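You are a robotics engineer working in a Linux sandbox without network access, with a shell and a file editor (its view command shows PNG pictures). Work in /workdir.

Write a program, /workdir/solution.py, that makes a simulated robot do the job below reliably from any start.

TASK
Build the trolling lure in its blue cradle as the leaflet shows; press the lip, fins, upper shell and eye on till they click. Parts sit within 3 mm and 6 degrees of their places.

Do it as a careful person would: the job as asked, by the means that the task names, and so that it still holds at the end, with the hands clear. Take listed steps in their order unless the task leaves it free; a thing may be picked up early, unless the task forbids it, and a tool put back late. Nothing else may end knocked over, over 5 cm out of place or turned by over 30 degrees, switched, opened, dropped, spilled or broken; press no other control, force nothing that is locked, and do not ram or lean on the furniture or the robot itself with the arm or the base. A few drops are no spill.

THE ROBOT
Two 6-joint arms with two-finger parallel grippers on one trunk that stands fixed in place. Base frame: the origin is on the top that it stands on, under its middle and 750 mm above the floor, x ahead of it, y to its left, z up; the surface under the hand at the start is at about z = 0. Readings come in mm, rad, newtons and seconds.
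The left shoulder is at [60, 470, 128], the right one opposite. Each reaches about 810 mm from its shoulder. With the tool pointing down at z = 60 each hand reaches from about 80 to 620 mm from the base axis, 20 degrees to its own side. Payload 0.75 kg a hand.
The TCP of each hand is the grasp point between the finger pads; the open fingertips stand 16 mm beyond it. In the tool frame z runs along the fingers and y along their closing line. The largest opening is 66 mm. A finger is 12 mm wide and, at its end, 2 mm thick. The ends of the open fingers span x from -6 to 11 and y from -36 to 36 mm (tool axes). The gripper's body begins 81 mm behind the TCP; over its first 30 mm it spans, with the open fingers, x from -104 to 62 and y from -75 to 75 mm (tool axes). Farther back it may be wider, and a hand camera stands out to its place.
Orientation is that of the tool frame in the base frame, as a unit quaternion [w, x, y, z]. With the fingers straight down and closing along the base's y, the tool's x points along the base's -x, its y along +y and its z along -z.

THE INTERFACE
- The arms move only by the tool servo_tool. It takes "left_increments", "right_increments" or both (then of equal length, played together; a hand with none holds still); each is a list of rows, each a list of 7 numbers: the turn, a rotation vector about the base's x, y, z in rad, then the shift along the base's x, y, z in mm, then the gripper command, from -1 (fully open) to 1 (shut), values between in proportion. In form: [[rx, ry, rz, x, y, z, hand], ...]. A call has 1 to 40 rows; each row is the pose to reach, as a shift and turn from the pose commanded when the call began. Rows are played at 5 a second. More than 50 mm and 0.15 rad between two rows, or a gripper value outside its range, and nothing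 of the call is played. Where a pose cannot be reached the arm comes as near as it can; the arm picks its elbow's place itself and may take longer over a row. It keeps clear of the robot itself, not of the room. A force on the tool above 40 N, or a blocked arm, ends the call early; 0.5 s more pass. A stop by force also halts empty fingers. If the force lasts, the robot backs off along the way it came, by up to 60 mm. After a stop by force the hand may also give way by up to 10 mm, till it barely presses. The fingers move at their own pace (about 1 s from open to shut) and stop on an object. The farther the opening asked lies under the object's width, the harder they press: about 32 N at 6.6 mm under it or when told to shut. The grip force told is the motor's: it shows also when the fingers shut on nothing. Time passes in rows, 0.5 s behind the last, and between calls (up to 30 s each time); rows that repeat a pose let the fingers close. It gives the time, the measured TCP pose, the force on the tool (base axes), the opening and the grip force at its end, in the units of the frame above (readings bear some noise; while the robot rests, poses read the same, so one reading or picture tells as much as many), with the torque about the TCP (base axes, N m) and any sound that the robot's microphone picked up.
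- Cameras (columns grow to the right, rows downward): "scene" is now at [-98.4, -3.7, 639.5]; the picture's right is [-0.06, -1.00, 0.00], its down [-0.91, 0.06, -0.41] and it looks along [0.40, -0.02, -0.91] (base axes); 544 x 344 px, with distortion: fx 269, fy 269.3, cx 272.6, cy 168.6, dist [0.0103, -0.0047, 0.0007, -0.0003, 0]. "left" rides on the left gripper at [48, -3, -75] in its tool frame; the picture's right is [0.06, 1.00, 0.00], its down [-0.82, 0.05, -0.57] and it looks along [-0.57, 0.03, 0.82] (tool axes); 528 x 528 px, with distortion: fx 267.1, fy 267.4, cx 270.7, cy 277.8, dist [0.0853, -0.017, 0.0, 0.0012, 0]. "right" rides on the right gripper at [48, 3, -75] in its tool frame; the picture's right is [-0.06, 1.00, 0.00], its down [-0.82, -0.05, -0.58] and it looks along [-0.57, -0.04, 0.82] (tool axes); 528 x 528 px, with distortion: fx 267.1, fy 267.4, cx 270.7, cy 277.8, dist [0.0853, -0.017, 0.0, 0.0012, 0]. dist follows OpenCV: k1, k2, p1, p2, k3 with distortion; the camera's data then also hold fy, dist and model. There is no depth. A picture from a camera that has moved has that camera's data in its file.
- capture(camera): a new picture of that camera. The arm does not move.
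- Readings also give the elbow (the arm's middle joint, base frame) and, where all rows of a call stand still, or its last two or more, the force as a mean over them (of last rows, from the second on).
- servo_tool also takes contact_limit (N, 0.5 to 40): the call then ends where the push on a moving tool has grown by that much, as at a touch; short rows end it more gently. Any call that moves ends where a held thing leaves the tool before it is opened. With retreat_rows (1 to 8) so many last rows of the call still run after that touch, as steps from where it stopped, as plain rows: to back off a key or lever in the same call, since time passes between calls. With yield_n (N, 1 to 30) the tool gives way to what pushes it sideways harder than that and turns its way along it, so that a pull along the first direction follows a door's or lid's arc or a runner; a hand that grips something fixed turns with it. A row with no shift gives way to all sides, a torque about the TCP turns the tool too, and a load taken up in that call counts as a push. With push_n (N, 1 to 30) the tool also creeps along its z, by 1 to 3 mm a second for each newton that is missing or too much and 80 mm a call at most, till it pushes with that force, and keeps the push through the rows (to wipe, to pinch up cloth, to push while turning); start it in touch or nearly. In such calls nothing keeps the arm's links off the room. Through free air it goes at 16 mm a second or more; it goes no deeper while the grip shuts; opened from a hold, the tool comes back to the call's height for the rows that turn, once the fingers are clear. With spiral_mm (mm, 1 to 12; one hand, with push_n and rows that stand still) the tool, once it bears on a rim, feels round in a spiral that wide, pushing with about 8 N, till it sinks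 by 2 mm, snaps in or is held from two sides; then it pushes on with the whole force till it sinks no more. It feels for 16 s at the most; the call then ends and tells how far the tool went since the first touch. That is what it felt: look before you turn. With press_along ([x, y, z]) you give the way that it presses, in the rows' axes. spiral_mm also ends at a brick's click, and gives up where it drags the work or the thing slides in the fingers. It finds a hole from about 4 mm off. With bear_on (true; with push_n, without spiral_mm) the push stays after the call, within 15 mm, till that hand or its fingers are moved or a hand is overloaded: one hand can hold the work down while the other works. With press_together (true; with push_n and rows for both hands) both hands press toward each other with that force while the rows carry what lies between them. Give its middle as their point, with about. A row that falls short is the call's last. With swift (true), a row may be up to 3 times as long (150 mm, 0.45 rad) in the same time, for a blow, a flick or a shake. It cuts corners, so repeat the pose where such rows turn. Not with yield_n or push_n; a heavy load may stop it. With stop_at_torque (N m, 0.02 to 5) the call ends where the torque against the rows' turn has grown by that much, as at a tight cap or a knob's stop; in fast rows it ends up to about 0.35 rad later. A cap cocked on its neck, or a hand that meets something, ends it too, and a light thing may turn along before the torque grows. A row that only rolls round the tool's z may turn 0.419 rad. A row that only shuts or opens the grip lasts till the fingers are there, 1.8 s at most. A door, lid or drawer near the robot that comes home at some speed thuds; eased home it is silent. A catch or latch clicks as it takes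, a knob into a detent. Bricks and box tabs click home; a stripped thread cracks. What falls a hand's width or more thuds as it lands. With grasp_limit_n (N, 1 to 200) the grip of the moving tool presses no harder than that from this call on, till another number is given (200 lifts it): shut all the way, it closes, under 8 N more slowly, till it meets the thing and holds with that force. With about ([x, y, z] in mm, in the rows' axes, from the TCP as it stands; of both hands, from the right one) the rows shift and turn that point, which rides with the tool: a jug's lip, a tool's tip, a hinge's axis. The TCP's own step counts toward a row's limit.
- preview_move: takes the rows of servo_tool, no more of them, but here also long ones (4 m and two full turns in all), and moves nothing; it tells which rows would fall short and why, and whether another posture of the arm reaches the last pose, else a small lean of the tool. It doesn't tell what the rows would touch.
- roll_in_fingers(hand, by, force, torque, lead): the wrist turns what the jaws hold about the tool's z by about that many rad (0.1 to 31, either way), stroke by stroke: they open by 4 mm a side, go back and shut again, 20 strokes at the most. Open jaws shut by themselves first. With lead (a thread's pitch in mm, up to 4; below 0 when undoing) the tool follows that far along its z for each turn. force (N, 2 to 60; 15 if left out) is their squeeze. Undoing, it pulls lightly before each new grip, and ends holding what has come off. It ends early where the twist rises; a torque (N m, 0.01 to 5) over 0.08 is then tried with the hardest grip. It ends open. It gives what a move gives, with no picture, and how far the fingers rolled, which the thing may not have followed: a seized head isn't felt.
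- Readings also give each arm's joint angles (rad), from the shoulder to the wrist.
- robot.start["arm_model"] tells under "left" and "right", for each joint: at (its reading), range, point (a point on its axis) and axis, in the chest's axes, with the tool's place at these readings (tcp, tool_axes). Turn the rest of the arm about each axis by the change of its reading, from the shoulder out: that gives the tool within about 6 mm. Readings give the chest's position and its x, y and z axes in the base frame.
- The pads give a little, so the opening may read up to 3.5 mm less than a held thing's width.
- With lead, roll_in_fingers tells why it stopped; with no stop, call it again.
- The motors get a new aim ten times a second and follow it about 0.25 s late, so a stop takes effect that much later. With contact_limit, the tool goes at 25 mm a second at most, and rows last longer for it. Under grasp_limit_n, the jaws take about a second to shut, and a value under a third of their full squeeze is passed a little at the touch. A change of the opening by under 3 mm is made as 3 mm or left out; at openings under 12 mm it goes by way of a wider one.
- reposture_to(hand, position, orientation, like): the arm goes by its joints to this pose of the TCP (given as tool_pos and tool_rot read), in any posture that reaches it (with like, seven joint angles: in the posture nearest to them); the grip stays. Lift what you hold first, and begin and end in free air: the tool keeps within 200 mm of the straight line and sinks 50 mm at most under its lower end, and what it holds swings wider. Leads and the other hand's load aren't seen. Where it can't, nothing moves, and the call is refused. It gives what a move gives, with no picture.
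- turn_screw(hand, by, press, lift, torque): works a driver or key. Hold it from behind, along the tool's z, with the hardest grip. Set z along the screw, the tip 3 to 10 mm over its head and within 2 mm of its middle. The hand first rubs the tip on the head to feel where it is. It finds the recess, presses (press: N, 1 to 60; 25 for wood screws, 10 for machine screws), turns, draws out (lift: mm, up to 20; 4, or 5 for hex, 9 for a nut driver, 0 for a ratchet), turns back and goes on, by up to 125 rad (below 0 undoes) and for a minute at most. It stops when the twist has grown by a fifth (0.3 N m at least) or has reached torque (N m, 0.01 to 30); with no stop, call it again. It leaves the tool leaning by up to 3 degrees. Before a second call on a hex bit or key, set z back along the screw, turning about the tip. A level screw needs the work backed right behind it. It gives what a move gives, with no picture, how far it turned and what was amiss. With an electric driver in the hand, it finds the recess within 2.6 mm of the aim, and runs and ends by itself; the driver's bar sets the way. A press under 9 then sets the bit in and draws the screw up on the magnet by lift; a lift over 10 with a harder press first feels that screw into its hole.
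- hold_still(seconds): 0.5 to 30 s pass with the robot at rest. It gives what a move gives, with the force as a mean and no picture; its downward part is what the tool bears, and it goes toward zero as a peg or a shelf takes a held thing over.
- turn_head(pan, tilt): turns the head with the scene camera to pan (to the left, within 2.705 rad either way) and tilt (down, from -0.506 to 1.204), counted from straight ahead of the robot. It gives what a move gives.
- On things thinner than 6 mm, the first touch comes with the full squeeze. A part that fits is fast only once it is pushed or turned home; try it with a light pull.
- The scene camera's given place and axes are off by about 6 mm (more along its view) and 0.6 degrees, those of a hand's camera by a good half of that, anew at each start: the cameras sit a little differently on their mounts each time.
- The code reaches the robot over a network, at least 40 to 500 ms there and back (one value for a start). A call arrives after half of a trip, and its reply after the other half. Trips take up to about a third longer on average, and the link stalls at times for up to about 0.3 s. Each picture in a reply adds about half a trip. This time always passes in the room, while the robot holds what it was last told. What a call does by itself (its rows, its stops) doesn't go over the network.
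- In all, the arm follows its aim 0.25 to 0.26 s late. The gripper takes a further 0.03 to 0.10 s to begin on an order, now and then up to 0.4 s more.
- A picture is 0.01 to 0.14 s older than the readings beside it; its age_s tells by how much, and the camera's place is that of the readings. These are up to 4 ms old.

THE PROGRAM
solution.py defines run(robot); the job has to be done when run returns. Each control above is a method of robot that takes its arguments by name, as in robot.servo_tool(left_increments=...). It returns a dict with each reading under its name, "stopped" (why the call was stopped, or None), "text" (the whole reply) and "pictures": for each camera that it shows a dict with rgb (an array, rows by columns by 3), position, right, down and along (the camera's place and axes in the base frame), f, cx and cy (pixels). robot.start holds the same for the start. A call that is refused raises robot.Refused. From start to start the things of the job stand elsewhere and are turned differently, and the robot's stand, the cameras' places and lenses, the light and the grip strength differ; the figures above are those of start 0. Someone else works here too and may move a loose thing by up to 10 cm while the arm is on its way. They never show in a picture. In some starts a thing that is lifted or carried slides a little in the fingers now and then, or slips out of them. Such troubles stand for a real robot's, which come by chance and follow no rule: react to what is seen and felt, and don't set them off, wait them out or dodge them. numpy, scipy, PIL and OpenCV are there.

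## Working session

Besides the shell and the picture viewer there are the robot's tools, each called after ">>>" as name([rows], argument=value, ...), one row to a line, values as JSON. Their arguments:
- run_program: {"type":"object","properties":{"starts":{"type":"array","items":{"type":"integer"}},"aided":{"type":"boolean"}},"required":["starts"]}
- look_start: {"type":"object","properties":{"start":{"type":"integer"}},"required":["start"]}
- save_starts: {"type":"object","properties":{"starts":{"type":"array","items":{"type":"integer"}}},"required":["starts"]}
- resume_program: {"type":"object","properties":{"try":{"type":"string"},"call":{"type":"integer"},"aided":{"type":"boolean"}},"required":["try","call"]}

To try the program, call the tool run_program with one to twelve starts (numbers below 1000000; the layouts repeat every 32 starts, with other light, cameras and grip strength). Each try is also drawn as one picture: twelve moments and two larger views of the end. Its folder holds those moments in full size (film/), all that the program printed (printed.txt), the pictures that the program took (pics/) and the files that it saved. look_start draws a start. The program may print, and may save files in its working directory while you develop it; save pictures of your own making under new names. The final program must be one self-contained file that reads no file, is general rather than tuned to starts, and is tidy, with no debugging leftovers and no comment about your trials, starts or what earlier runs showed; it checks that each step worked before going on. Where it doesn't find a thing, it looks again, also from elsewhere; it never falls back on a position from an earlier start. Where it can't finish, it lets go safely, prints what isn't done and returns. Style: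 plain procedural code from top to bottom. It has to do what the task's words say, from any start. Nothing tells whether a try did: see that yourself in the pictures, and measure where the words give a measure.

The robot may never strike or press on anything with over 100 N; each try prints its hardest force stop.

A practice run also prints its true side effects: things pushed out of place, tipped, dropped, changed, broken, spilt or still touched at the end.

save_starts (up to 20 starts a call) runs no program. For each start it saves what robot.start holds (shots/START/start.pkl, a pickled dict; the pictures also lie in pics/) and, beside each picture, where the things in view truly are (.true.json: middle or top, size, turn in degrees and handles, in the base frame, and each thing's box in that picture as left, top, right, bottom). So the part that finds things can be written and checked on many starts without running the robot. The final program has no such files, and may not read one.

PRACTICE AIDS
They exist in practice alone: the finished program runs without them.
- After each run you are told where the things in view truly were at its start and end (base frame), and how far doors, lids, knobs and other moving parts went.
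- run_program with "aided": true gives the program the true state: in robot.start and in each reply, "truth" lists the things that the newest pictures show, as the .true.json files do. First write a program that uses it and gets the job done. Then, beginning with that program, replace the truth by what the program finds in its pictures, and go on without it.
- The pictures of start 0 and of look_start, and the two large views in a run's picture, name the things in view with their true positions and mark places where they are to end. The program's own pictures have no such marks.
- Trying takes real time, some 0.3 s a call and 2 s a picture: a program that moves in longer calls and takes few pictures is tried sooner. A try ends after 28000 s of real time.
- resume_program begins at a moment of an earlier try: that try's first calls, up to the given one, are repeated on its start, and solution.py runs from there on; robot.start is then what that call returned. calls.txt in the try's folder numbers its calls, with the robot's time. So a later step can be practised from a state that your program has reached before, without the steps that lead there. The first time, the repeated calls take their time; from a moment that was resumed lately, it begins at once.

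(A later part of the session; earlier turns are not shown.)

```bash
cd /workdir; cat src/a_frames.py src/b_arm.py src/c_sight.py
```

```text
"""Builds the trolling lure in its cradle.

Lengths are in mm, angles in rad. Poses are 4 x 4 matrices in the mat's frame (origin under the
mat's middle, x away from the robot, y toward the cradle's nose, z up from the table) unless they
are called readings, which are in the robot's base frame.
"""
import cv2
import numpy as np
from scipy.spatial import ConvexHull, cKDTree
from scipy.spatial.transform import Rotation

HANDS = ('left', 'right')
OTHER = {'left': 'right', 'right': 'left'}
UP = np.array([0.0, 0.0, 1.0])
DOWN = np.diag([-1.0, 1.0, -1.0])


# ---------------------------------------------------------------- frames

def unit(v):
    v = np.asarray(v, float)
    return v / (np.linalg.norm(v, axis=-1, keepdims=True) + 1e-12)


def spin(axis, angle):
    """Rotation matrices about x, y or z (axis 0, 1 or 2)."""
    i, j = (axis + 1) % 3, (axis + 2) % 3
    R = np.zeros(np.shape(angle) + (3, 3))
    R[..., axis, axis] = 1
    R[..., i, i] = R[..., j, j] = np.cos(angle)
    R[..., j, i] = np.sin(angle)
    R[..., i, j] = -np.sin(angle)
    return R


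def turn(vector):
    vector = np.asarray(vector, float)
    return Rotation.from_rotvec(vector.reshape(-1, 3)).as_matrix().reshape(vector.shape + (3,))


def turn_vector(R):
    return Rotation.from_matrix(R.reshape(-1, 3, 3)).as_rotvec().reshape(R.shape[:-1])


def pose(place=(0, 0, 0), R=np.eye(3)):
    place = np.asarray(place, float)
    T = np.zeros(np.broadcast_shapes(place.shape[:-1], R.shape[:-2]) + (4, 4))
    T[..., :3, :3], T[..., :3, 3], T[..., 3, 3] = R, place, 1
    return T


def inverse(T):
    return np.linalg.inv(T)


def nudged(T, step):
    """T turned by step[:3] and shifted by step[3:], both in its own axes."""
    return T @ pose(step[..., 3:], turn(step[..., :3]))


def gap(A, B):
    """The step that nudges A to B."""
    D = inverse(A) @ B
    return np.concatenate([turn_vector(D[..., :3, :3]), D[..., :3, 3]], -1)


def shifted(T, by):
    return pose(by) @ T


def carry(T, points):
    return points @ np.swapaxes(T[..., :3, :3], -1, -2) + T[..., None, :3, 3]


def displaced(T, step):
    """T turned about its own origin by step[:3] and shifted by step[3:], both in the outer axes."""
    return pose(T[..., :3, 3] + step[..., 3:], turn(step[..., :3]) @ T[..., :3, :3])


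def displacement(A, B):
    return np.concatenate([turn_vector(B[..., :3, :3] @ inverse(A[..., :3, :3])), B[..., :3, 3] - A[..., :3, 3]], -1)


def is_near(A, B, distance, angle):
    return (np.linalg.norm(gap(A, B).reshape(2, 3), axis=1) < [angle, distance]).all()


def box(*ranges):
    return np.stack(np.meshgrid(*ranges), -1).reshape(-1, 3).astype(float)


# ---------------------------------------------------------------- the arms

JOINT_LOW = np.array([-2.9, -1.2, 0.3, -1.5, 0.4, -2.9])
JOINT_HIGH = np.array([2.9, 1.35, 2.7, 1.5, 2.12, 2.9])
FRICTION_BAND = np.array([2.8, 18.0, 8.5, 1.5, 4.0, 1.5]) / 1000
# The tool's own frame has the axes of the reading and its origin between the fingers' ends.
FINGER_ENDS = np.array([4.2, 0.0, 16.0])
# How far off each may be: joint zeros, sag, the base on the mat, the camera on its mount, the fingers.
CALIBRATION_SPREAD = np.array([.03] * 6 + [.015] * 3 + [.005, .005, .02, 10, 10, 2] + [.006] * 3 + [3] * 3
                              + [.7, 2, .7])
STIFFNESS = np.array([145.0, 245.0, 340.0, 55.0, 100.0, 40.0]) * 1000      # N mm per rad
SIDE_FRICTION = 6.0      # N that the joints' friction may feign sideways
POSE_NOISE = np.array([.0012] * 3 + [.2] * 3)
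ARMS = {}


def read_pose(reply, hand):
    w, x, y, z = reply[hand + '_tool_rot']
    return pose(reply[hand + '_tool_pos'], Rotation.from_quat([x, y, z, w]).as_matrix())


def forward(hand, q):
    """The reading that belongs to these joint angles."""
    upper, fore, tool = ARMS[hand]['links']
    A = spin(2, q[..., 0]) @ spin(1, q[..., 1])
    B = A @ spin(1, q[..., 2])
    R = B @ spin(2, q[..., 3]) @ spin(1, q[..., 4]) @ spin(2, q[..., 5])
    return pose(ARMS[hand]['shoulder'] + upper * A[..., 2] + fore * B[..., 2] + tool * R[..., 2], R)


def backward(hand, reading):
    """The joint angles of a reading; out of reach, the elbow comes out straight."""
    upper, fore, tool = ARMS[hand]['links']
    wrist = reading[..., :3, 3] - tool * reading[..., :3, 2] - ARMS[hand]['shoulder']
    waist = np.arctan2(wrist[..., 1], wrist[..., 0])
    bend = np.arccos(np.clip(((wrist ** 2).sum(-1) - upper ** 2 - fore ** 2) / (2 * upper * fore), -1, 1))
    lean = (np.arctan2(np.hypot(wrist[..., 0], wrist[..., 1]), wrist[..., 2])
            - np.arctan2(fore * np.sin(bend), upper + fore * np.cos(bend)))
    W = spin(1, -lean - bend) @ spin(2, -waist) @ reading[..., :3, :3]
    return np.stack([waist, lean, bend, np.arctan2(W[..., 1, 2], W[..., 0, 2]),
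                     np.arccos(np.clip(W[..., 2, 2], -1, 1)), np.arctan2(W[..., 2, 1], -W[..., 2, 0])], -1)


def joint_errors(q, calibration):
    errors = calibration[..., :6] + 0 * q
    upper, fore = np.sin(q[..., 1]), np.sin(q[..., 1] + q[..., 2])
    errors[..., 1] += calibration[..., 6] * upper + calibration[..., 7] * fore
    errors[..., 2] += calibration[..., 8] * fore
    return errors


def base_pose(hand, calibration):
    """Takes the base frame to the mat's frame, with corrections about the hand's shoulder."""
    pivot = pose(ARMS[hand]['shoulder'])
    return ARMS[hand]['base'] @ nudged(pivot, calibration[..., 9:15]) @ inverse(pivot)


def true_pose(hand, q, calibration):
    return (base_pose(hand, calibration) @ forward(hand, q + joint_errors(q, calibration))
            @ pose(FINGER_ENDS + calibration[..., 21:]))


def lens_pose(hand, q, calibration):
    return true_pose(hand, q, calibration) @ nudged(ARMS[hand]['mount'], calibration[..., 15:21])


def tool(hand):
    """Where the hand truly is."""
    return true_pose(hand, ARMS[hand]['q'], ARMS[hand]['calibration'])


def shoulder(hand):
    return (ARMS[hand]['base'] @ pose(ARMS[hand]['shoulder']))[:3, 3]


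def joints_for(hand, T):
    calibration = ARMS[hand]['calibration']
    q = backward(hand, inverse(base_pose(hand, calibration)) @ T @ pose(-FINGER_ENDS - calibration[21:]))
    return q - joint_errors(q, calibration)


def joint_room(hand, T):
    """How far the joints stay from their limits at T; below zero it is out of reach."""
    q = joints_for(hand, T)
    return np.minimum(q - JOINT_LOW, JOINT_HIGH - q).min(-1)


def slopes(function, x, size):
    """The value of a function of many rows at x, and its derivatives along the last axis."""
    values = function(x + np.vstack([0 * size, np.diag(size)]))
    return values[0], np.moveaxis(values[1:] - values[0], 0, -1) / size


def calibrate(hand):
    """Fits the arm's errors to all that its camera has told about its own place."""
    arm = ARMS[hand]
    q, seen, certainty = (np.array(column) for column in zip(*arm['sightings']))
    x = arm['calibration']
    for attempt in range(3):
        miss, J = slopes(lambda c: gap(seen, lens_pose(hand, q, c[:, None])), x, CALIBRATION_SPREAD / 100)
        surprise = np.einsum('ni,nij,nj->n', miss, certainty, miss)
        W = certainty / (1 + surprise / 12)[:, None, None] if attempt else certainty
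        H = np.einsum('nia,nij,njb->ab', J, W, J, optimize=True) + np.diag(CALIBRATION_SPREAD ** -2)
        g = np.einsum('nia,nij,nj->a', J, W, miss, optimize=True) + x / CALIBRATION_SPREAD ** 2
        H[15:21, 15:21] += arm['mount certainty']
        g[15:21] += arm['mount certainty'] @ x[15:21] - arm['mount pull']
        x = x - np.linalg.solve(H, g)
    arm['calibration'], arm['doubt'] = x, np.linalg.inv(H)


def meet_arms(robot):
    for hand in HANDS:
        model = robot.start['arm_model'][hand]
        points = np.array([model['point'][k] for k in (1, 3, 5)] + [model['tcp']])
        reading = read_pose(robot.start, hand)
        ARMS[hand] = {
            'shoulder': points[0] + robot.start['chest position'],
            'links': np.linalg.norm(np.diff(points, axis=0), axis=1),
            'mount': inverse(reading @ pose(FINGER_ENDS)) @ picture_pose(robot.start['pictures'][hand]),
            'base': pose(), 'calibration': np.zeros(24), 'doubt': np.diag(CALIBRATION_SPREAD ** 2),
            'mount pull': np.zeros(6), 'mount certainty': np.zeros((6, 6)), 'sightings': [], 'refused': [],
            'slack': np.zeros(6), 'force': np.zeros(3), 'grip': -1.0, 'width': robot.start[hand + '_gripper_width']}
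        ARMS[hand]['q'] = backward(hand, reading)


# ---------------------------------------------------------------- moving
#
# Each joint rests somewhere inside a band of friction about its command. 'slack' follows how far
# the command is ahead of the joint, so that a move can take up that play.

def note_reply(reply, hand=None, commanded=0.0):
    for side in HANDS:
        arm = ARMS[side]
        q = backward(side, read_pose(reply, side))
        arm['slack'] = arm['slack'] + (commanded if side == hand else 0) - (q - arm['q'])
        arm['q'], arm['width'] = q, reply[side + '_gripper_width']
        arm['force'] = arm['base'][:3, :3] @ reply[side + '_ft_force']
        if not touches(side):
            arm['slack'] = np.clip(arm['slack'], -FRICTION_BAND, FRICTION_BAND)
    for part in PARTS:
        if part['hand']:
            part['pose'] = tool(part['hand']) @ part['in hand']
    heard = reply.get('heard') or ''
    WORLD['clicks'] += heard.count('snap') + heard.count('click') - heard.count('pop')
    return reply


def touches(hand):
    """Whether the hand bears down harder than the joints' friction can feign."""
    return ARMS[hand]['force'][2] > 5


def play(robot, hand, path, hold=1, **options):
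    """Commands a path of readings, which begins at the present command."""
    arm = ARMS[hand]
    aim = arm['q'] + arm['slack']
    start = forward(hand, aim)
    path = np.concatenate([path] + [path[-1:]] * hold)
    rows = np.c_[turn_vector(path[:, :3, :3] @ start[:3, :3].T).round(5),
                 (path[:, :3, 3] - start[:3, 3]).round(3), np.full(len(path), arm['grip'])]
    try:
        reply = robot.servo_tool(**{hand + '_increments': rows.tolist()}, **options)
    except robot.Refused as refusal:
        trace('REFUSED', refusal)
        return {'stopped': str(refusal)}
    note_reply(reply, hand, backward(hand, path[-1]) - aim)
    if 'out of reach' in reply['text']:
        arm['refused'].append(backward(hand, path[-1]))
        reply = dict(reply, stopped='out of reach')
    if reply['stopped']:
        arm['slack'] = np.zeros(6)
    return reply


def slide(robot, hand, by, pace=4.0, hold=1, **options):
    """Shifts the command along a line, without turning it."""
    arm = ARMS[hand]
    by = np.asarray(by, float) @ base_pose(hand, arm['calibration'])[:3, :3]
    count = int(np.clip(np.ceil(np.linalg.norm(by) / pace), 1, 40 - hold))
    path = shifted(forward(hand, arm['q'] + arm['slack']), np.outer(np.arange(1, count + 1) / count, by))
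    return play(robot, hand, path, hold, **options)


def move(robot, hand, T, pace=30.0):
    """Goes to T along a straight line, with the wrist turning the way its joints allow."""
    arm = ARMS[hand]
    goal = joints_for(hand, T)
    while True:
        aim = arm['q'] + arm['slack']
        ahead = np.clip(arm['slack'] + 3 * (goal - arm['q']), -FRICTION_BAND, FRICTION_BAND)
        ends = forward(hand, np.array([aim, goal + ahead]))
        line = ends[1, :3, 3] - ends[0, :3, 3]
        swing = turn_vector(forward(hand, np.linspace(aim, goal, 21)[1:])[:, :3, :3]
                            @ inverse(forward(hand, np.linspace(aim, goal, 21)[:-1])[:, :3, :3]))
        count = int(max(np.linalg.norm(line) / pace, 20 * np.linalg.norm(swing, axis=1).max() / 0.11)) + 2
        share = np.arange(1, count + 1) / count
        share = (share - 0.25 * np.sin(2 * np.pi * share) / (2 * np.pi))[:38, None]
        path = forward(hand, aim + share * (goal + ahead - aim))
        path[:, :3, 3] = ends[0, :3, 3] + share * line
        reply = play(robot, hand, path, 2)
        if reply['stopped'] or count <= 38:
            return reply


def tool_slopes(hand):
    """How the tool turns and shifts with each joint."""
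    arm, T = ARMS[hand], tool(hand)
    return slopes(lambda q: displacement(T, true_pose(hand, q, arm['calibration'])), arm['q'], np.full(6, 1e-4))[1]


def shift_command(hand, wanted):
    """The shift of the command that takes up the joints' play and then moves the tool as wanted."""
    J = tool_slopes(hand)
    to_joints, by = np.linalg.inv(J)[:, 3:], np.array(wanted, float)
    for _ in range(60):
        ahead = ARMS[hand]['slack'] + to_joints @ by
        by += 0.4 * (wanted - J[3:] @ (ahead - np.clip(ahead, -FRICTION_BAND, FRICTION_BAND)))
    return by


def step_to(robot, hand, place, point=(0, 0, 0)):
    """One careful step that brings a point of the tool's frame to a place nearby."""
    return slide(robot, hand, shift_command(hand, place - (tool(hand) @ pose(point))[:3, 3]), hold=2)


def settle(robot, hand, T, point=(0, 0, 0), within=0.3, angle=0.02):
    """Brings the tool from nearby to T, most exactly at one point of it; tells whether it got there."""
    for _ in range(3):
        if np.linalg.norm(gap(tool(hand), T)[:3]) > angle and move(robot, hand, T, 8.0)['stopped']:
            return False
    place = (T @ pose(point))[:3, 3]
    for _ in range(8):
        miss = place - (tool(hand) @ pose(point))[:3, 3]
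        if np.hypot(miss[0], miss[1]) < within and abs(miss[2]) < 2 * within:
            return True
        if ARMS[hand]['force'][2] > 8 and miss[2] < 0 or step_to(robot, hand, place, point)['stopped']:
            break
    return False


def bear(robot, hand, force):
    """Shifts the command by what the joints must give for the tool to press with this force."""
    arm = ARMS[hand]
    lacking = force + arm['force']
    lacking[:2] *= max(1 - SIDE_FRICTION / (np.linalg.norm(lacking[:2]) + 1e-6), 0)
    give = 0.85 * lacking @ tool_slopes(hand)[3:] / STIFFNESS
    return play(robot, hand, forward(hand, arm['q'] + arm['slack'] + np.outer((0.35, 0.7, 1), give)), 3)


def sink(robot, hand, bottom, force=7):
    """Goes straight down to a height, unless the tool comes to bear on something with this force."""
    for _ in range(10):
        left = tool(hand)[2, 3] - bottom
        if left < 0.6 or ARMS[hand]['force'][2] > force:
            break
        slide(robot, hand, shift_command(hand, -np.clip(left, 1.2, 2.5) * UP), hold=2)


def feel(robot, hand):
    """Feels round for a hole with what the hand holds."""
    arm = ARMS[hand]
    note_reply(robot.servo_tool(**{hand + '_increments': [[0, 0, 0, 0, 0, 0, arm['grip']]] * 3},
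                                push_n=5, spiral_mm=3, press_along=[0, 0, -1]))
    arm['slack'] = -arm['force'] @ tool_slopes(hand)[3:] / STIFFNESS
    bear(robot, hand, -3 * UP)


def aim_grip(hand, width):
    """Sets the opening that the hand's next move takes on."""
    ARMS[hand]['grip'] = float(np.clip(1 - width / 33, -1, 1))


def open_to(robot, hand, width):
    aim_grip(hand, width)
    slide(robot, hand, (0, 0, 0), hold=2)


# ---------------------------------------------------------------- the kit's fixed parts

BRIGHT, DARK, LINE, EITHER = 1, -1, 0, 2      # what an edge has on its inner side
MAT_HALF, MAT_TOP = np.array([145.0, 310.0]), 10.0
# Flat tops as x, y, length along x, length along y, height.
PLATE = (-72, 3, 83.5, 245.5, 21.7)
CRADLE = pose((-72, 1.9, 44.2))      # where the lure lies in it
HOLDERS = ([(-105, y, 23, 23, 16) for y in (270, 220)] + [(-53, y, 21, 21, 16) for y in (270, 220)]
           + [(8, y, 18.6, 18.6, 20.8) for y in (270, 220, 170)] + [(22, y, 17, 18, 20.3) for y in (100, 38, -24)]
           + [(28, -120.8, 14, 38, 21.8), (28, -150.8, 14, 14, 24), (28, -231.7, 12, 12, 20)]
           + [(x, y, 16, 16, 22.5) for x, y in ((-24, -260.7), (-75, -197.3), (-105, -262.6))]
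           + [(x, y, 12, 12, 18) for x, y in ((-45, -257.6), (-55, -189.8), (-105, -237.7))])
POSTS = ([(-71, y, 12, 6, 41.5) for y in (111.5, -107.4)]
         + [(-72 + side * out, y, 7, 8, 40) for y, out in ((78, 26.1), (24, 30), (-36, 25.7), (-88, 17.3))
            for side in (-1, 1)])


def kit_edges():
    """Points on the kit's edges: place, outward direction, brighter side (0: a line), warm or cold."""
    rows = []
    tops = ([(top, 1, 1) for top in HOLDERS] + [(top, 1, 0) for top in POSTS]
            + [(PLATE, 1, -1), ((0, 0, *2 * MAT_HALF, MAT_TOP), -1, 0)])
    for (x, y, *size, z), bright, warm in tops:
        for axis in (0, 1):
            length = size[1 - axis]
            for along in np.linspace(-1, 1, int(max(3, min(length / 3, length / 8 + 6)))) * (length / 2 - 1.8):
                for out in (np.eye(3)[axis], -np.eye(3)[axis]):
                    rows.append([*(x, y, z) + out * size[axis] / 2 + along * np.eye(3)[1 - axis], *out, bright, warm])
    for x in np.arange(-135, 140, 20):
        for y in np.arange(-290, 300, 20):
            if abs(x - PLATE[0]) > 50 or abs(y - PLATE[1]) > 135:
                rows += [[x, y + 10, MAT_TOP, 1, 0, 0, 0, 0], [x + 10, y, MAT_TOP, 0, 1, 0, 0, 0]]
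    rows = np.array(rows)
    return rows[:, :3], rows[:, 3:6], rows[:, 6], rows[:, 7]


KIT_POINTS, KIT_OUTWARD, KIT_BRIGHT, KIT_WARM = kit_edges()


# ---------------------------------------------------------------- pictures

def picture_pose(picture):
    u, _, v = np.linalg.svd(np.array([picture['right'], picture['down'], picture['along']], float).T)
    return pose(picture['position'], u @ v)


def make_view(picture, T):
    rgb = np.asarray(picture['rgb'])
    white = cv2.GaussianBlur(np.log(rgb.min(2) + np.float32(12)), (0, 0), 0.8)
    glint = cv2.morphologyEx(white, cv2.MORPH_TOPHAT, np.ones((11, 11)))
    return {'rgb': rgb, 'glint': np.clip(400 * (glint - 0.2), 0, 255).astype(np.uint8), 'pose': T, 'free': np.ones(rgb.shape[:2], np.uint8),
            'smooth': cv2.GaussianBlur(rgb.astype(np.uint16) * 64, (0, 0), 0.7),
            'focal': np.array([picture['f'], picture.get('fy', picture['f'])]),
            'centre': np.array([picture['cx'], picture['cy']]),
            'dist': np.array(picture.get('dist', [0.0] * 5), float)}


def project(view, points, T=None):
    seen = carry(inverse(view['pose'] if T is None else T), points)
    x, y = (seen[..., k] / np.maximum(seen[..., 2], 1.0) for k in (0, 1))
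    r2 = np.minimum(x * x + y * y, 3.0)
    k1, k2, p1, p2, k3 = view['dist']
    radial = 1 + r2 * (k1 + r2 * (k2 + r2 * k3))
    return np.stack([x * radial + 2 * p1 * x * y + p2 * (r2 + 2 * x * x),
                     y * radial + 2 * p2 * x * y + p1 * (r2 + 2 * y * y)], -1) * view['focal'] + view['centre']


def rays(view, pixels):
    flat = (np.asarray(pixels, float).reshape(-1, 1, 2) - view['centre']) / view['focal']
    flat = cv2.undistortPoints(flat, np.eye(3), view['dist']).reshape(-1, 2)
    return unit(np.c_[flat, np.ones(len(flat))]) @ view['pose'][:3, :3].T


def on_level(view, pixels, height):
    eye, along = view['pose'][:3, 3], rays(view, pixels)
    return eye + along * ((height - eye[2]) / np.minimum(along[:, 2], -1e-3))[:, None]


def sample(image, pixels, smooth=True):
    """The image at these pixels, and zero outside it."""
    flat = pixels.astype(np.float32).reshape(-1, 2)
    grid = np.resize(flat, (len(flat) // 1024 + 1, 1024, 2))
    values = cv2.remap(image, grid, None, cv2.INTER_LINEAR if smooth else cv2.INTER_NEAREST)
    return values.reshape(-1, *image.shape[2:])[:len(flat)].reshape(pixels.shape[:-1] + image.shape[2:])


def blot(mask, view, points, grow):
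    """Clears the mask where the hull of these points shows."""
    points = points[carry(inverse(view['pose']), points)[:, 2] > 0]
    if len(points) > 2:
        hull = cv2.convexHull(np.clip(project(view, points), -3000, 3000).round().astype(np.int32))
        cv2.fillConvexPoly(mask, hull, 0)
        cv2.polylines(mask, [hull], True, 0, grow)


def without(view, parts, grow=3):
    """The view, less what these parts cover."""
    free = view['free'].copy()
    for part in parts:
        for piece in SHAPES[part['kind']][0]:
            blot(free, view, carry(part['pose'], piece), grow)
    return dict(view, free=free)


def image_normals(view, points, along, outward):
    """Where edge points show, and the direction across the edge in the picture, pointing outward."""
    at, ahead, out = (project(view, points + step) for step in (0, 0.2 * along, 0.2 * outward))
    normal = unit((ahead - at)[:, ::-1] * [1, -1])
    return at, normal * np.where((normal * (out - at)).sum(1) < 0, -1, 1)[:, None]


def colours(view, pixels):
    return sample(view['smooth'], pixels) / np.float32(64)


def contrast(inside, outside, bright, tint):
    """How well the colours on two sides suit a kind of edge. Without a tint the strongest channel counts."""
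    step = inside.max(-1) - outside.max(-1) if tint is None else (inside - outside) @ np.float32(tint)
    return np.where(bright == EITHER, np.sqrt(np.square(inside - outside).mean(-1)), step * bright)


def find_edges(view, at, normal, bright, reach, tint=None):
    """The nearest strong edges or lines across the given pixels, and how much each counts."""
    steps = np.arange(-reach - 2.5, reach + 2.51, 0.5)
    aside = normal[:, ::-1] * [1, -1] * np.where(bright == LINE, 4.0, 1.0)[:, None]
    profile = sum(colours(view, (at + k * aside)[:, None] + steps[:, None] * normal[:, None])
                  for k in (-1, -0.5, 0, 0.5, 1)) / 5
    profile *= 60 / (profile.mean((1, 2), keepdims=True) + 12)
    value = profile.max(-1)
    strength = np.where(bright[:, None] == LINE, value[:, 4:-4] - (value[:, :-8] + value[:, 8:]) / 2,
                        contrast(profile[:, 2:-6], profile[:, 6:-2], bright[:, None], tint))
    before, here, after = strength[:, :-2], strength[:, 1:-1], strength[:, 2:]
    score = np.where((here >= before) & (here >= after), here, 0) * np.exp(-(steps[5:-5] / reach) ** 2)
    best = np.arange(len(at)), score.argmax(1)
    before, here, after = before[best], here[best], after[best]
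    offset = steps[5:-5][best[1]] + np.clip((before - after) / np.minimum(before - 2 * here + after, -1e-6) / 4, -.5, .5)
    weight = np.where(bright == LINE, np.clip((here - 1) / 6, 0, 0.5) * (here < 25), np.clip((here - 4) / 15, 0, 1))
    return at + normal * offset[:, None], weight * (score[best] > 0)


def fit_camera(view, edges, expected, doubt, reaches):
    """Moves the view till the edges lie on those in its picture; tells how sure that is and the share found."""
    prior = np.linalg.inv(doubt)
    for reach in reaches:
        at, normal = image_normals(view, *edges[:3])
        use = (sample(view['free'], at, False) > 0) & ((edges[3] != LINE) | (reach < 5))
        if use.sum() < 12:
            return np.zeros((6, 6)), 0.0, 0.0
        points, normal, bright = edges[0][use], normal[use], edges[3][use]
        found, weight = find_edges(view, at[use], normal, bright, reach)
        for _ in range(3):
            miss, J = slopes(lambda d: ((project(view, points, nudged(view['pose'], d)) - found) * normal).sum(-1),
                             np.zeros(6), POSE_NOISE / 10)
            W = weight / (1 + (4 * miss / reach) ** 2) ** 2 * 8 / reach
            H = J.T @ (J * W[:, None])
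            view['pose'] = nudged(view['pose'], -np.linalg.solve(
                H + prior, J.T @ (W * miss) + prior @ gap(expected, view['pose'])))
    agree = (weight / (1 + (miss / 0.7) ** 2))[bright != LINE].sum()
    return H, agree, agree / max((bright != LINE).sum(), 1)


def rough_camera_poses(view, count=6):
    """Turns of the camera that bring the wooden and blue edges near those in the picture."""
    at, normal = image_normals(view, KIT_POINTS, np.cross(UP, KIT_OUTWARD), KIT_OUTWARD)
    use = (KIT_WARM != 0) & (np.abs(at - view['centre']).max(1) < 290)
    warmth = cv2.GaussianBlur(view['rgb'][..., 0].astype(np.float32) - view['rgb'][..., 2], (0, 0), 3)
    rise = np.dstack([cv2.Sobel(warmth, cv2.CV_32F, *k) * view['free'] for k in ((1, 0), (0, 1))])
    J = slopes(lambda d: project(view, KIT_POINTS[use], view['pose'] @ pose(R=turn(d))), np.zeros(3), np.full(3, .01))[1]
    angles = np.radians(np.arange(-8.8, 8.9, 0.8))
    turns = np.stack(np.meshgrid(angles, angles, angles[1::2]), -1).reshape(-1, 3)
    fall = -(sample(rise, at[use] + np.einsum('nca,ka->knc', J, turns), False) * normal[use]).sum(-1)
    score = np.tanh(fall * KIT_WARM[use] / 25).sum(1)
    best = []
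    for _ in range(count):
        best.append(turns[score.argmax()])
        score[np.abs(turns - best[-1]).max(1) < 0.03] = -np.inf
    return view['pose'] @ pose(R=turn(best))


def loosened(certainty):
    """The certainty of a camera's pose, allowing for what no model of the arm holds."""
    noise = np.diag(POSE_NOISE ** 2)
    return np.linalg.inv(np.linalg.inv(certainty + np.linalg.inv(noise) / 1e4) + noise)


def look(robot, hand):
    """A picture of the hand's camera with its true pose. Each one improves the arm's calibration."""
    arm = ARMS[hand]
    picture, q = robot.capture(camera=hand)['pictures'][hand], arm['q']
    expected = lens_pose(hand, q, arm['calibration'])
    view = make_view(picture, expected)
    view['hand'], view['tool'] = hand, inverse(nudged(arm['mount'], arm['calibration'][15:21]))
    mask_fingers(view, arm['width'])
    for block in hand_blocks(ARMS[OTHER[hand]]['width']):
        blot(view['free'], view, carry(tool(OTHER[hand]), block), 5)
    free, view = view['free'], without(view, PARTS, 7)
    J = slopes(lambda c: gap(expected, lens_pose(hand, q, c)), arm['calibration'], CALIBRATION_SPREAD / 100)[1]
    doubt = J @ arm['doubt'] @ J.T + np.diag(POSE_NOISE ** 2)
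    edges = KIT_POINTS, np.cross(UP, KIT_OUTWARD), KIT_OUTWARD, KIT_BRIGHT
    blur = np.sqrt(np.trace(doubt[:3, :3]) + np.trace(doubt[3:, 3:]) / expected[2, 3] ** 2) * view['focal'][0]
    fits = []
    for start in [expected] + (list(rough_camera_poses(view)) if blur > 6 else []):
        view['pose'] = start
        reaches = (12, 8, 5, 3, 2) if blur > 3 else (4, 3, 2)
        fits.append((*fit_camera(view, edges, expected, doubt, reaches), view['pose']))
    certainty, agree, view['share'], view['pose'] = max(fits, key=lambda fit: fit[1])
    if blur > 3 and (agree < 50 or view['share'] < 0.45):
        view['pose'] = expected
    elif agree > 15:
        arm['sightings'].append((q, view['pose'], loosened(certainty)))
        calibrate(hand)
    return dict(view, free=free)


def mask_fingers(view, width):
    """Leaves out of the view's free part what the camera's own fingers hide, and the picture's rim."""
    view['free'][:6] = view['free'][-6:] = view['free'][:, :6] = view['free'][:, -6:] = 0
    for block in hand_blocks(width, [FINGER_BLOCKS[0], box((-28, 20), (6, 85), (-53, -80))])[:4]:
        blot(view['free'], dict(view, pose=inverse(view['tool'])), block,
             6 if ARMS[view['hand']]['mount certainty'].any() else 30)


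FINGER_BLOCKS = [np.vstack([box((-5.3, 5.5), (0, 1), 0), box((-24, 16.5), (5, 24), -53)]),
                 box((-28, 20), (6, 40), (-53, -97))]
BODY_BLOCKS = [box((-35, 30), (-75, 75), (-97, -130)), box((-108, -35), (-52, 52), (-97, -135)),
               box((30, 62), (-25, 25), (-82, -120)), box((-45, 45), (-45, 45), (-130, -220))]


def hand_blocks(width, finger=FINGER_BLOCKS):
    return [(block + [0, width / 2, 0]) * [1, side, 1] for block in finger for side in (1, -1)] + BODY_BLOCKS


def finger_edges(width):
    """The fingers' outline as their own camera sees it."""
    rows = []
    for side in (1, -1):
        rows += [[5.5 + .207 * back, side * (width / 2 - .7 + .432 * back), -back, .207, side * .432, -1, 1, side, 0]
                 for back in np.arange(3, 32, 2)]
        if width > 8:
            rows += [[-5.25 - .349 * back, side * (width / 2 + .098 * back), -back, -.349, 0, -1, 0, -side, 0]
                     for back in np.arange(2, 36, 3)]
            rows += [[x, side * width / 2, 0, 1, 0, 0, 0, -side, 0] for x in np.arange(-4, 4, 1.5)]
    rows = np.array(rows)
    return rows[:, :3], rows[:, 3:6], rows[:, 6:], -np.ones(len(rows))


def measure_fingers(view, hand):
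    """Learns from a picture of the empty fingers where their camera sits."""
    arm = ARMS[hand]
    expected = inverse(view['tool'])
    doubt = arm['doubt'][15:21, 15:21] + np.diag(POSE_NOISE ** 2)
    view = dict(view, pose=expected, free=np.ones_like(view['free']))
    certainty, _, share = fit_camera(view, finger_edges(arm['width']), expected, doubt, (10, 6, 4, 3, 2))
    if share > 0.5:
        arm['mount certainty'] += loosened(certainty)
        arm['mount pull'] += loosened(certainty) @ gap(arm['mount'], view['pose'])
        calibrate(hand)


def find_mat(picture):
    """The mat's pose in the base frame, from the blue cradle in a scene picture, or None."""
    view = make_view(picture, picture_pose(picture))
    xs, ys = np.arange(-50, 700, 2.0), np.arange(-500, 500, 2.0)
    ground = np.stack([*np.meshgrid(xs, ys, indexing='ij'), np.full((len(xs), len(ys)), PLATE[4])], -1)
    rgb = sample(view['rgb'], project(view, ground.reshape(-1, 3))).reshape(ground.shape).astype(np.float32)
    blue = cv2.GaussianBlur((rgb[..., 2] - rgb[..., 0]) / (rgb.sum(2) + 30), (0, 0), 1)
    blue -= np.median(blue[rgb.sum(2) > 0])
    fits = []
    for level in (0.06, 0.09, 0.12, 0.15):
        mask = cv2.morphologyEx((blue > level).astype(np.uint8), cv2.MORPH_CLOSE, np.ones((7, 7)))
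        for outline in cv2.findContours(mask, cv2.RETR_EXTERNAL, cv2.CHAIN_APPROX_SIMPLE)[0]:
            (column, row), size, angle = cv2.minAreaRect(outline)
            fits.append((np.abs(2 * np.sort(size) - PLATE[2:4]).sum(), row, column, angle + 90 * (size[1] > size[0])))
    if not fits or min(fits)[0] > 35:
        return None
    _, row, column, angle = min(fits)
    yaw = -np.radians((angle + 90) % 180 - 90)
    return pose((xs[0] + 2 * row, ys[0] + 2 * column, 0), spin(2, yaw)) @ pose((-PLATE[0], -PLATE[1], 0))
```

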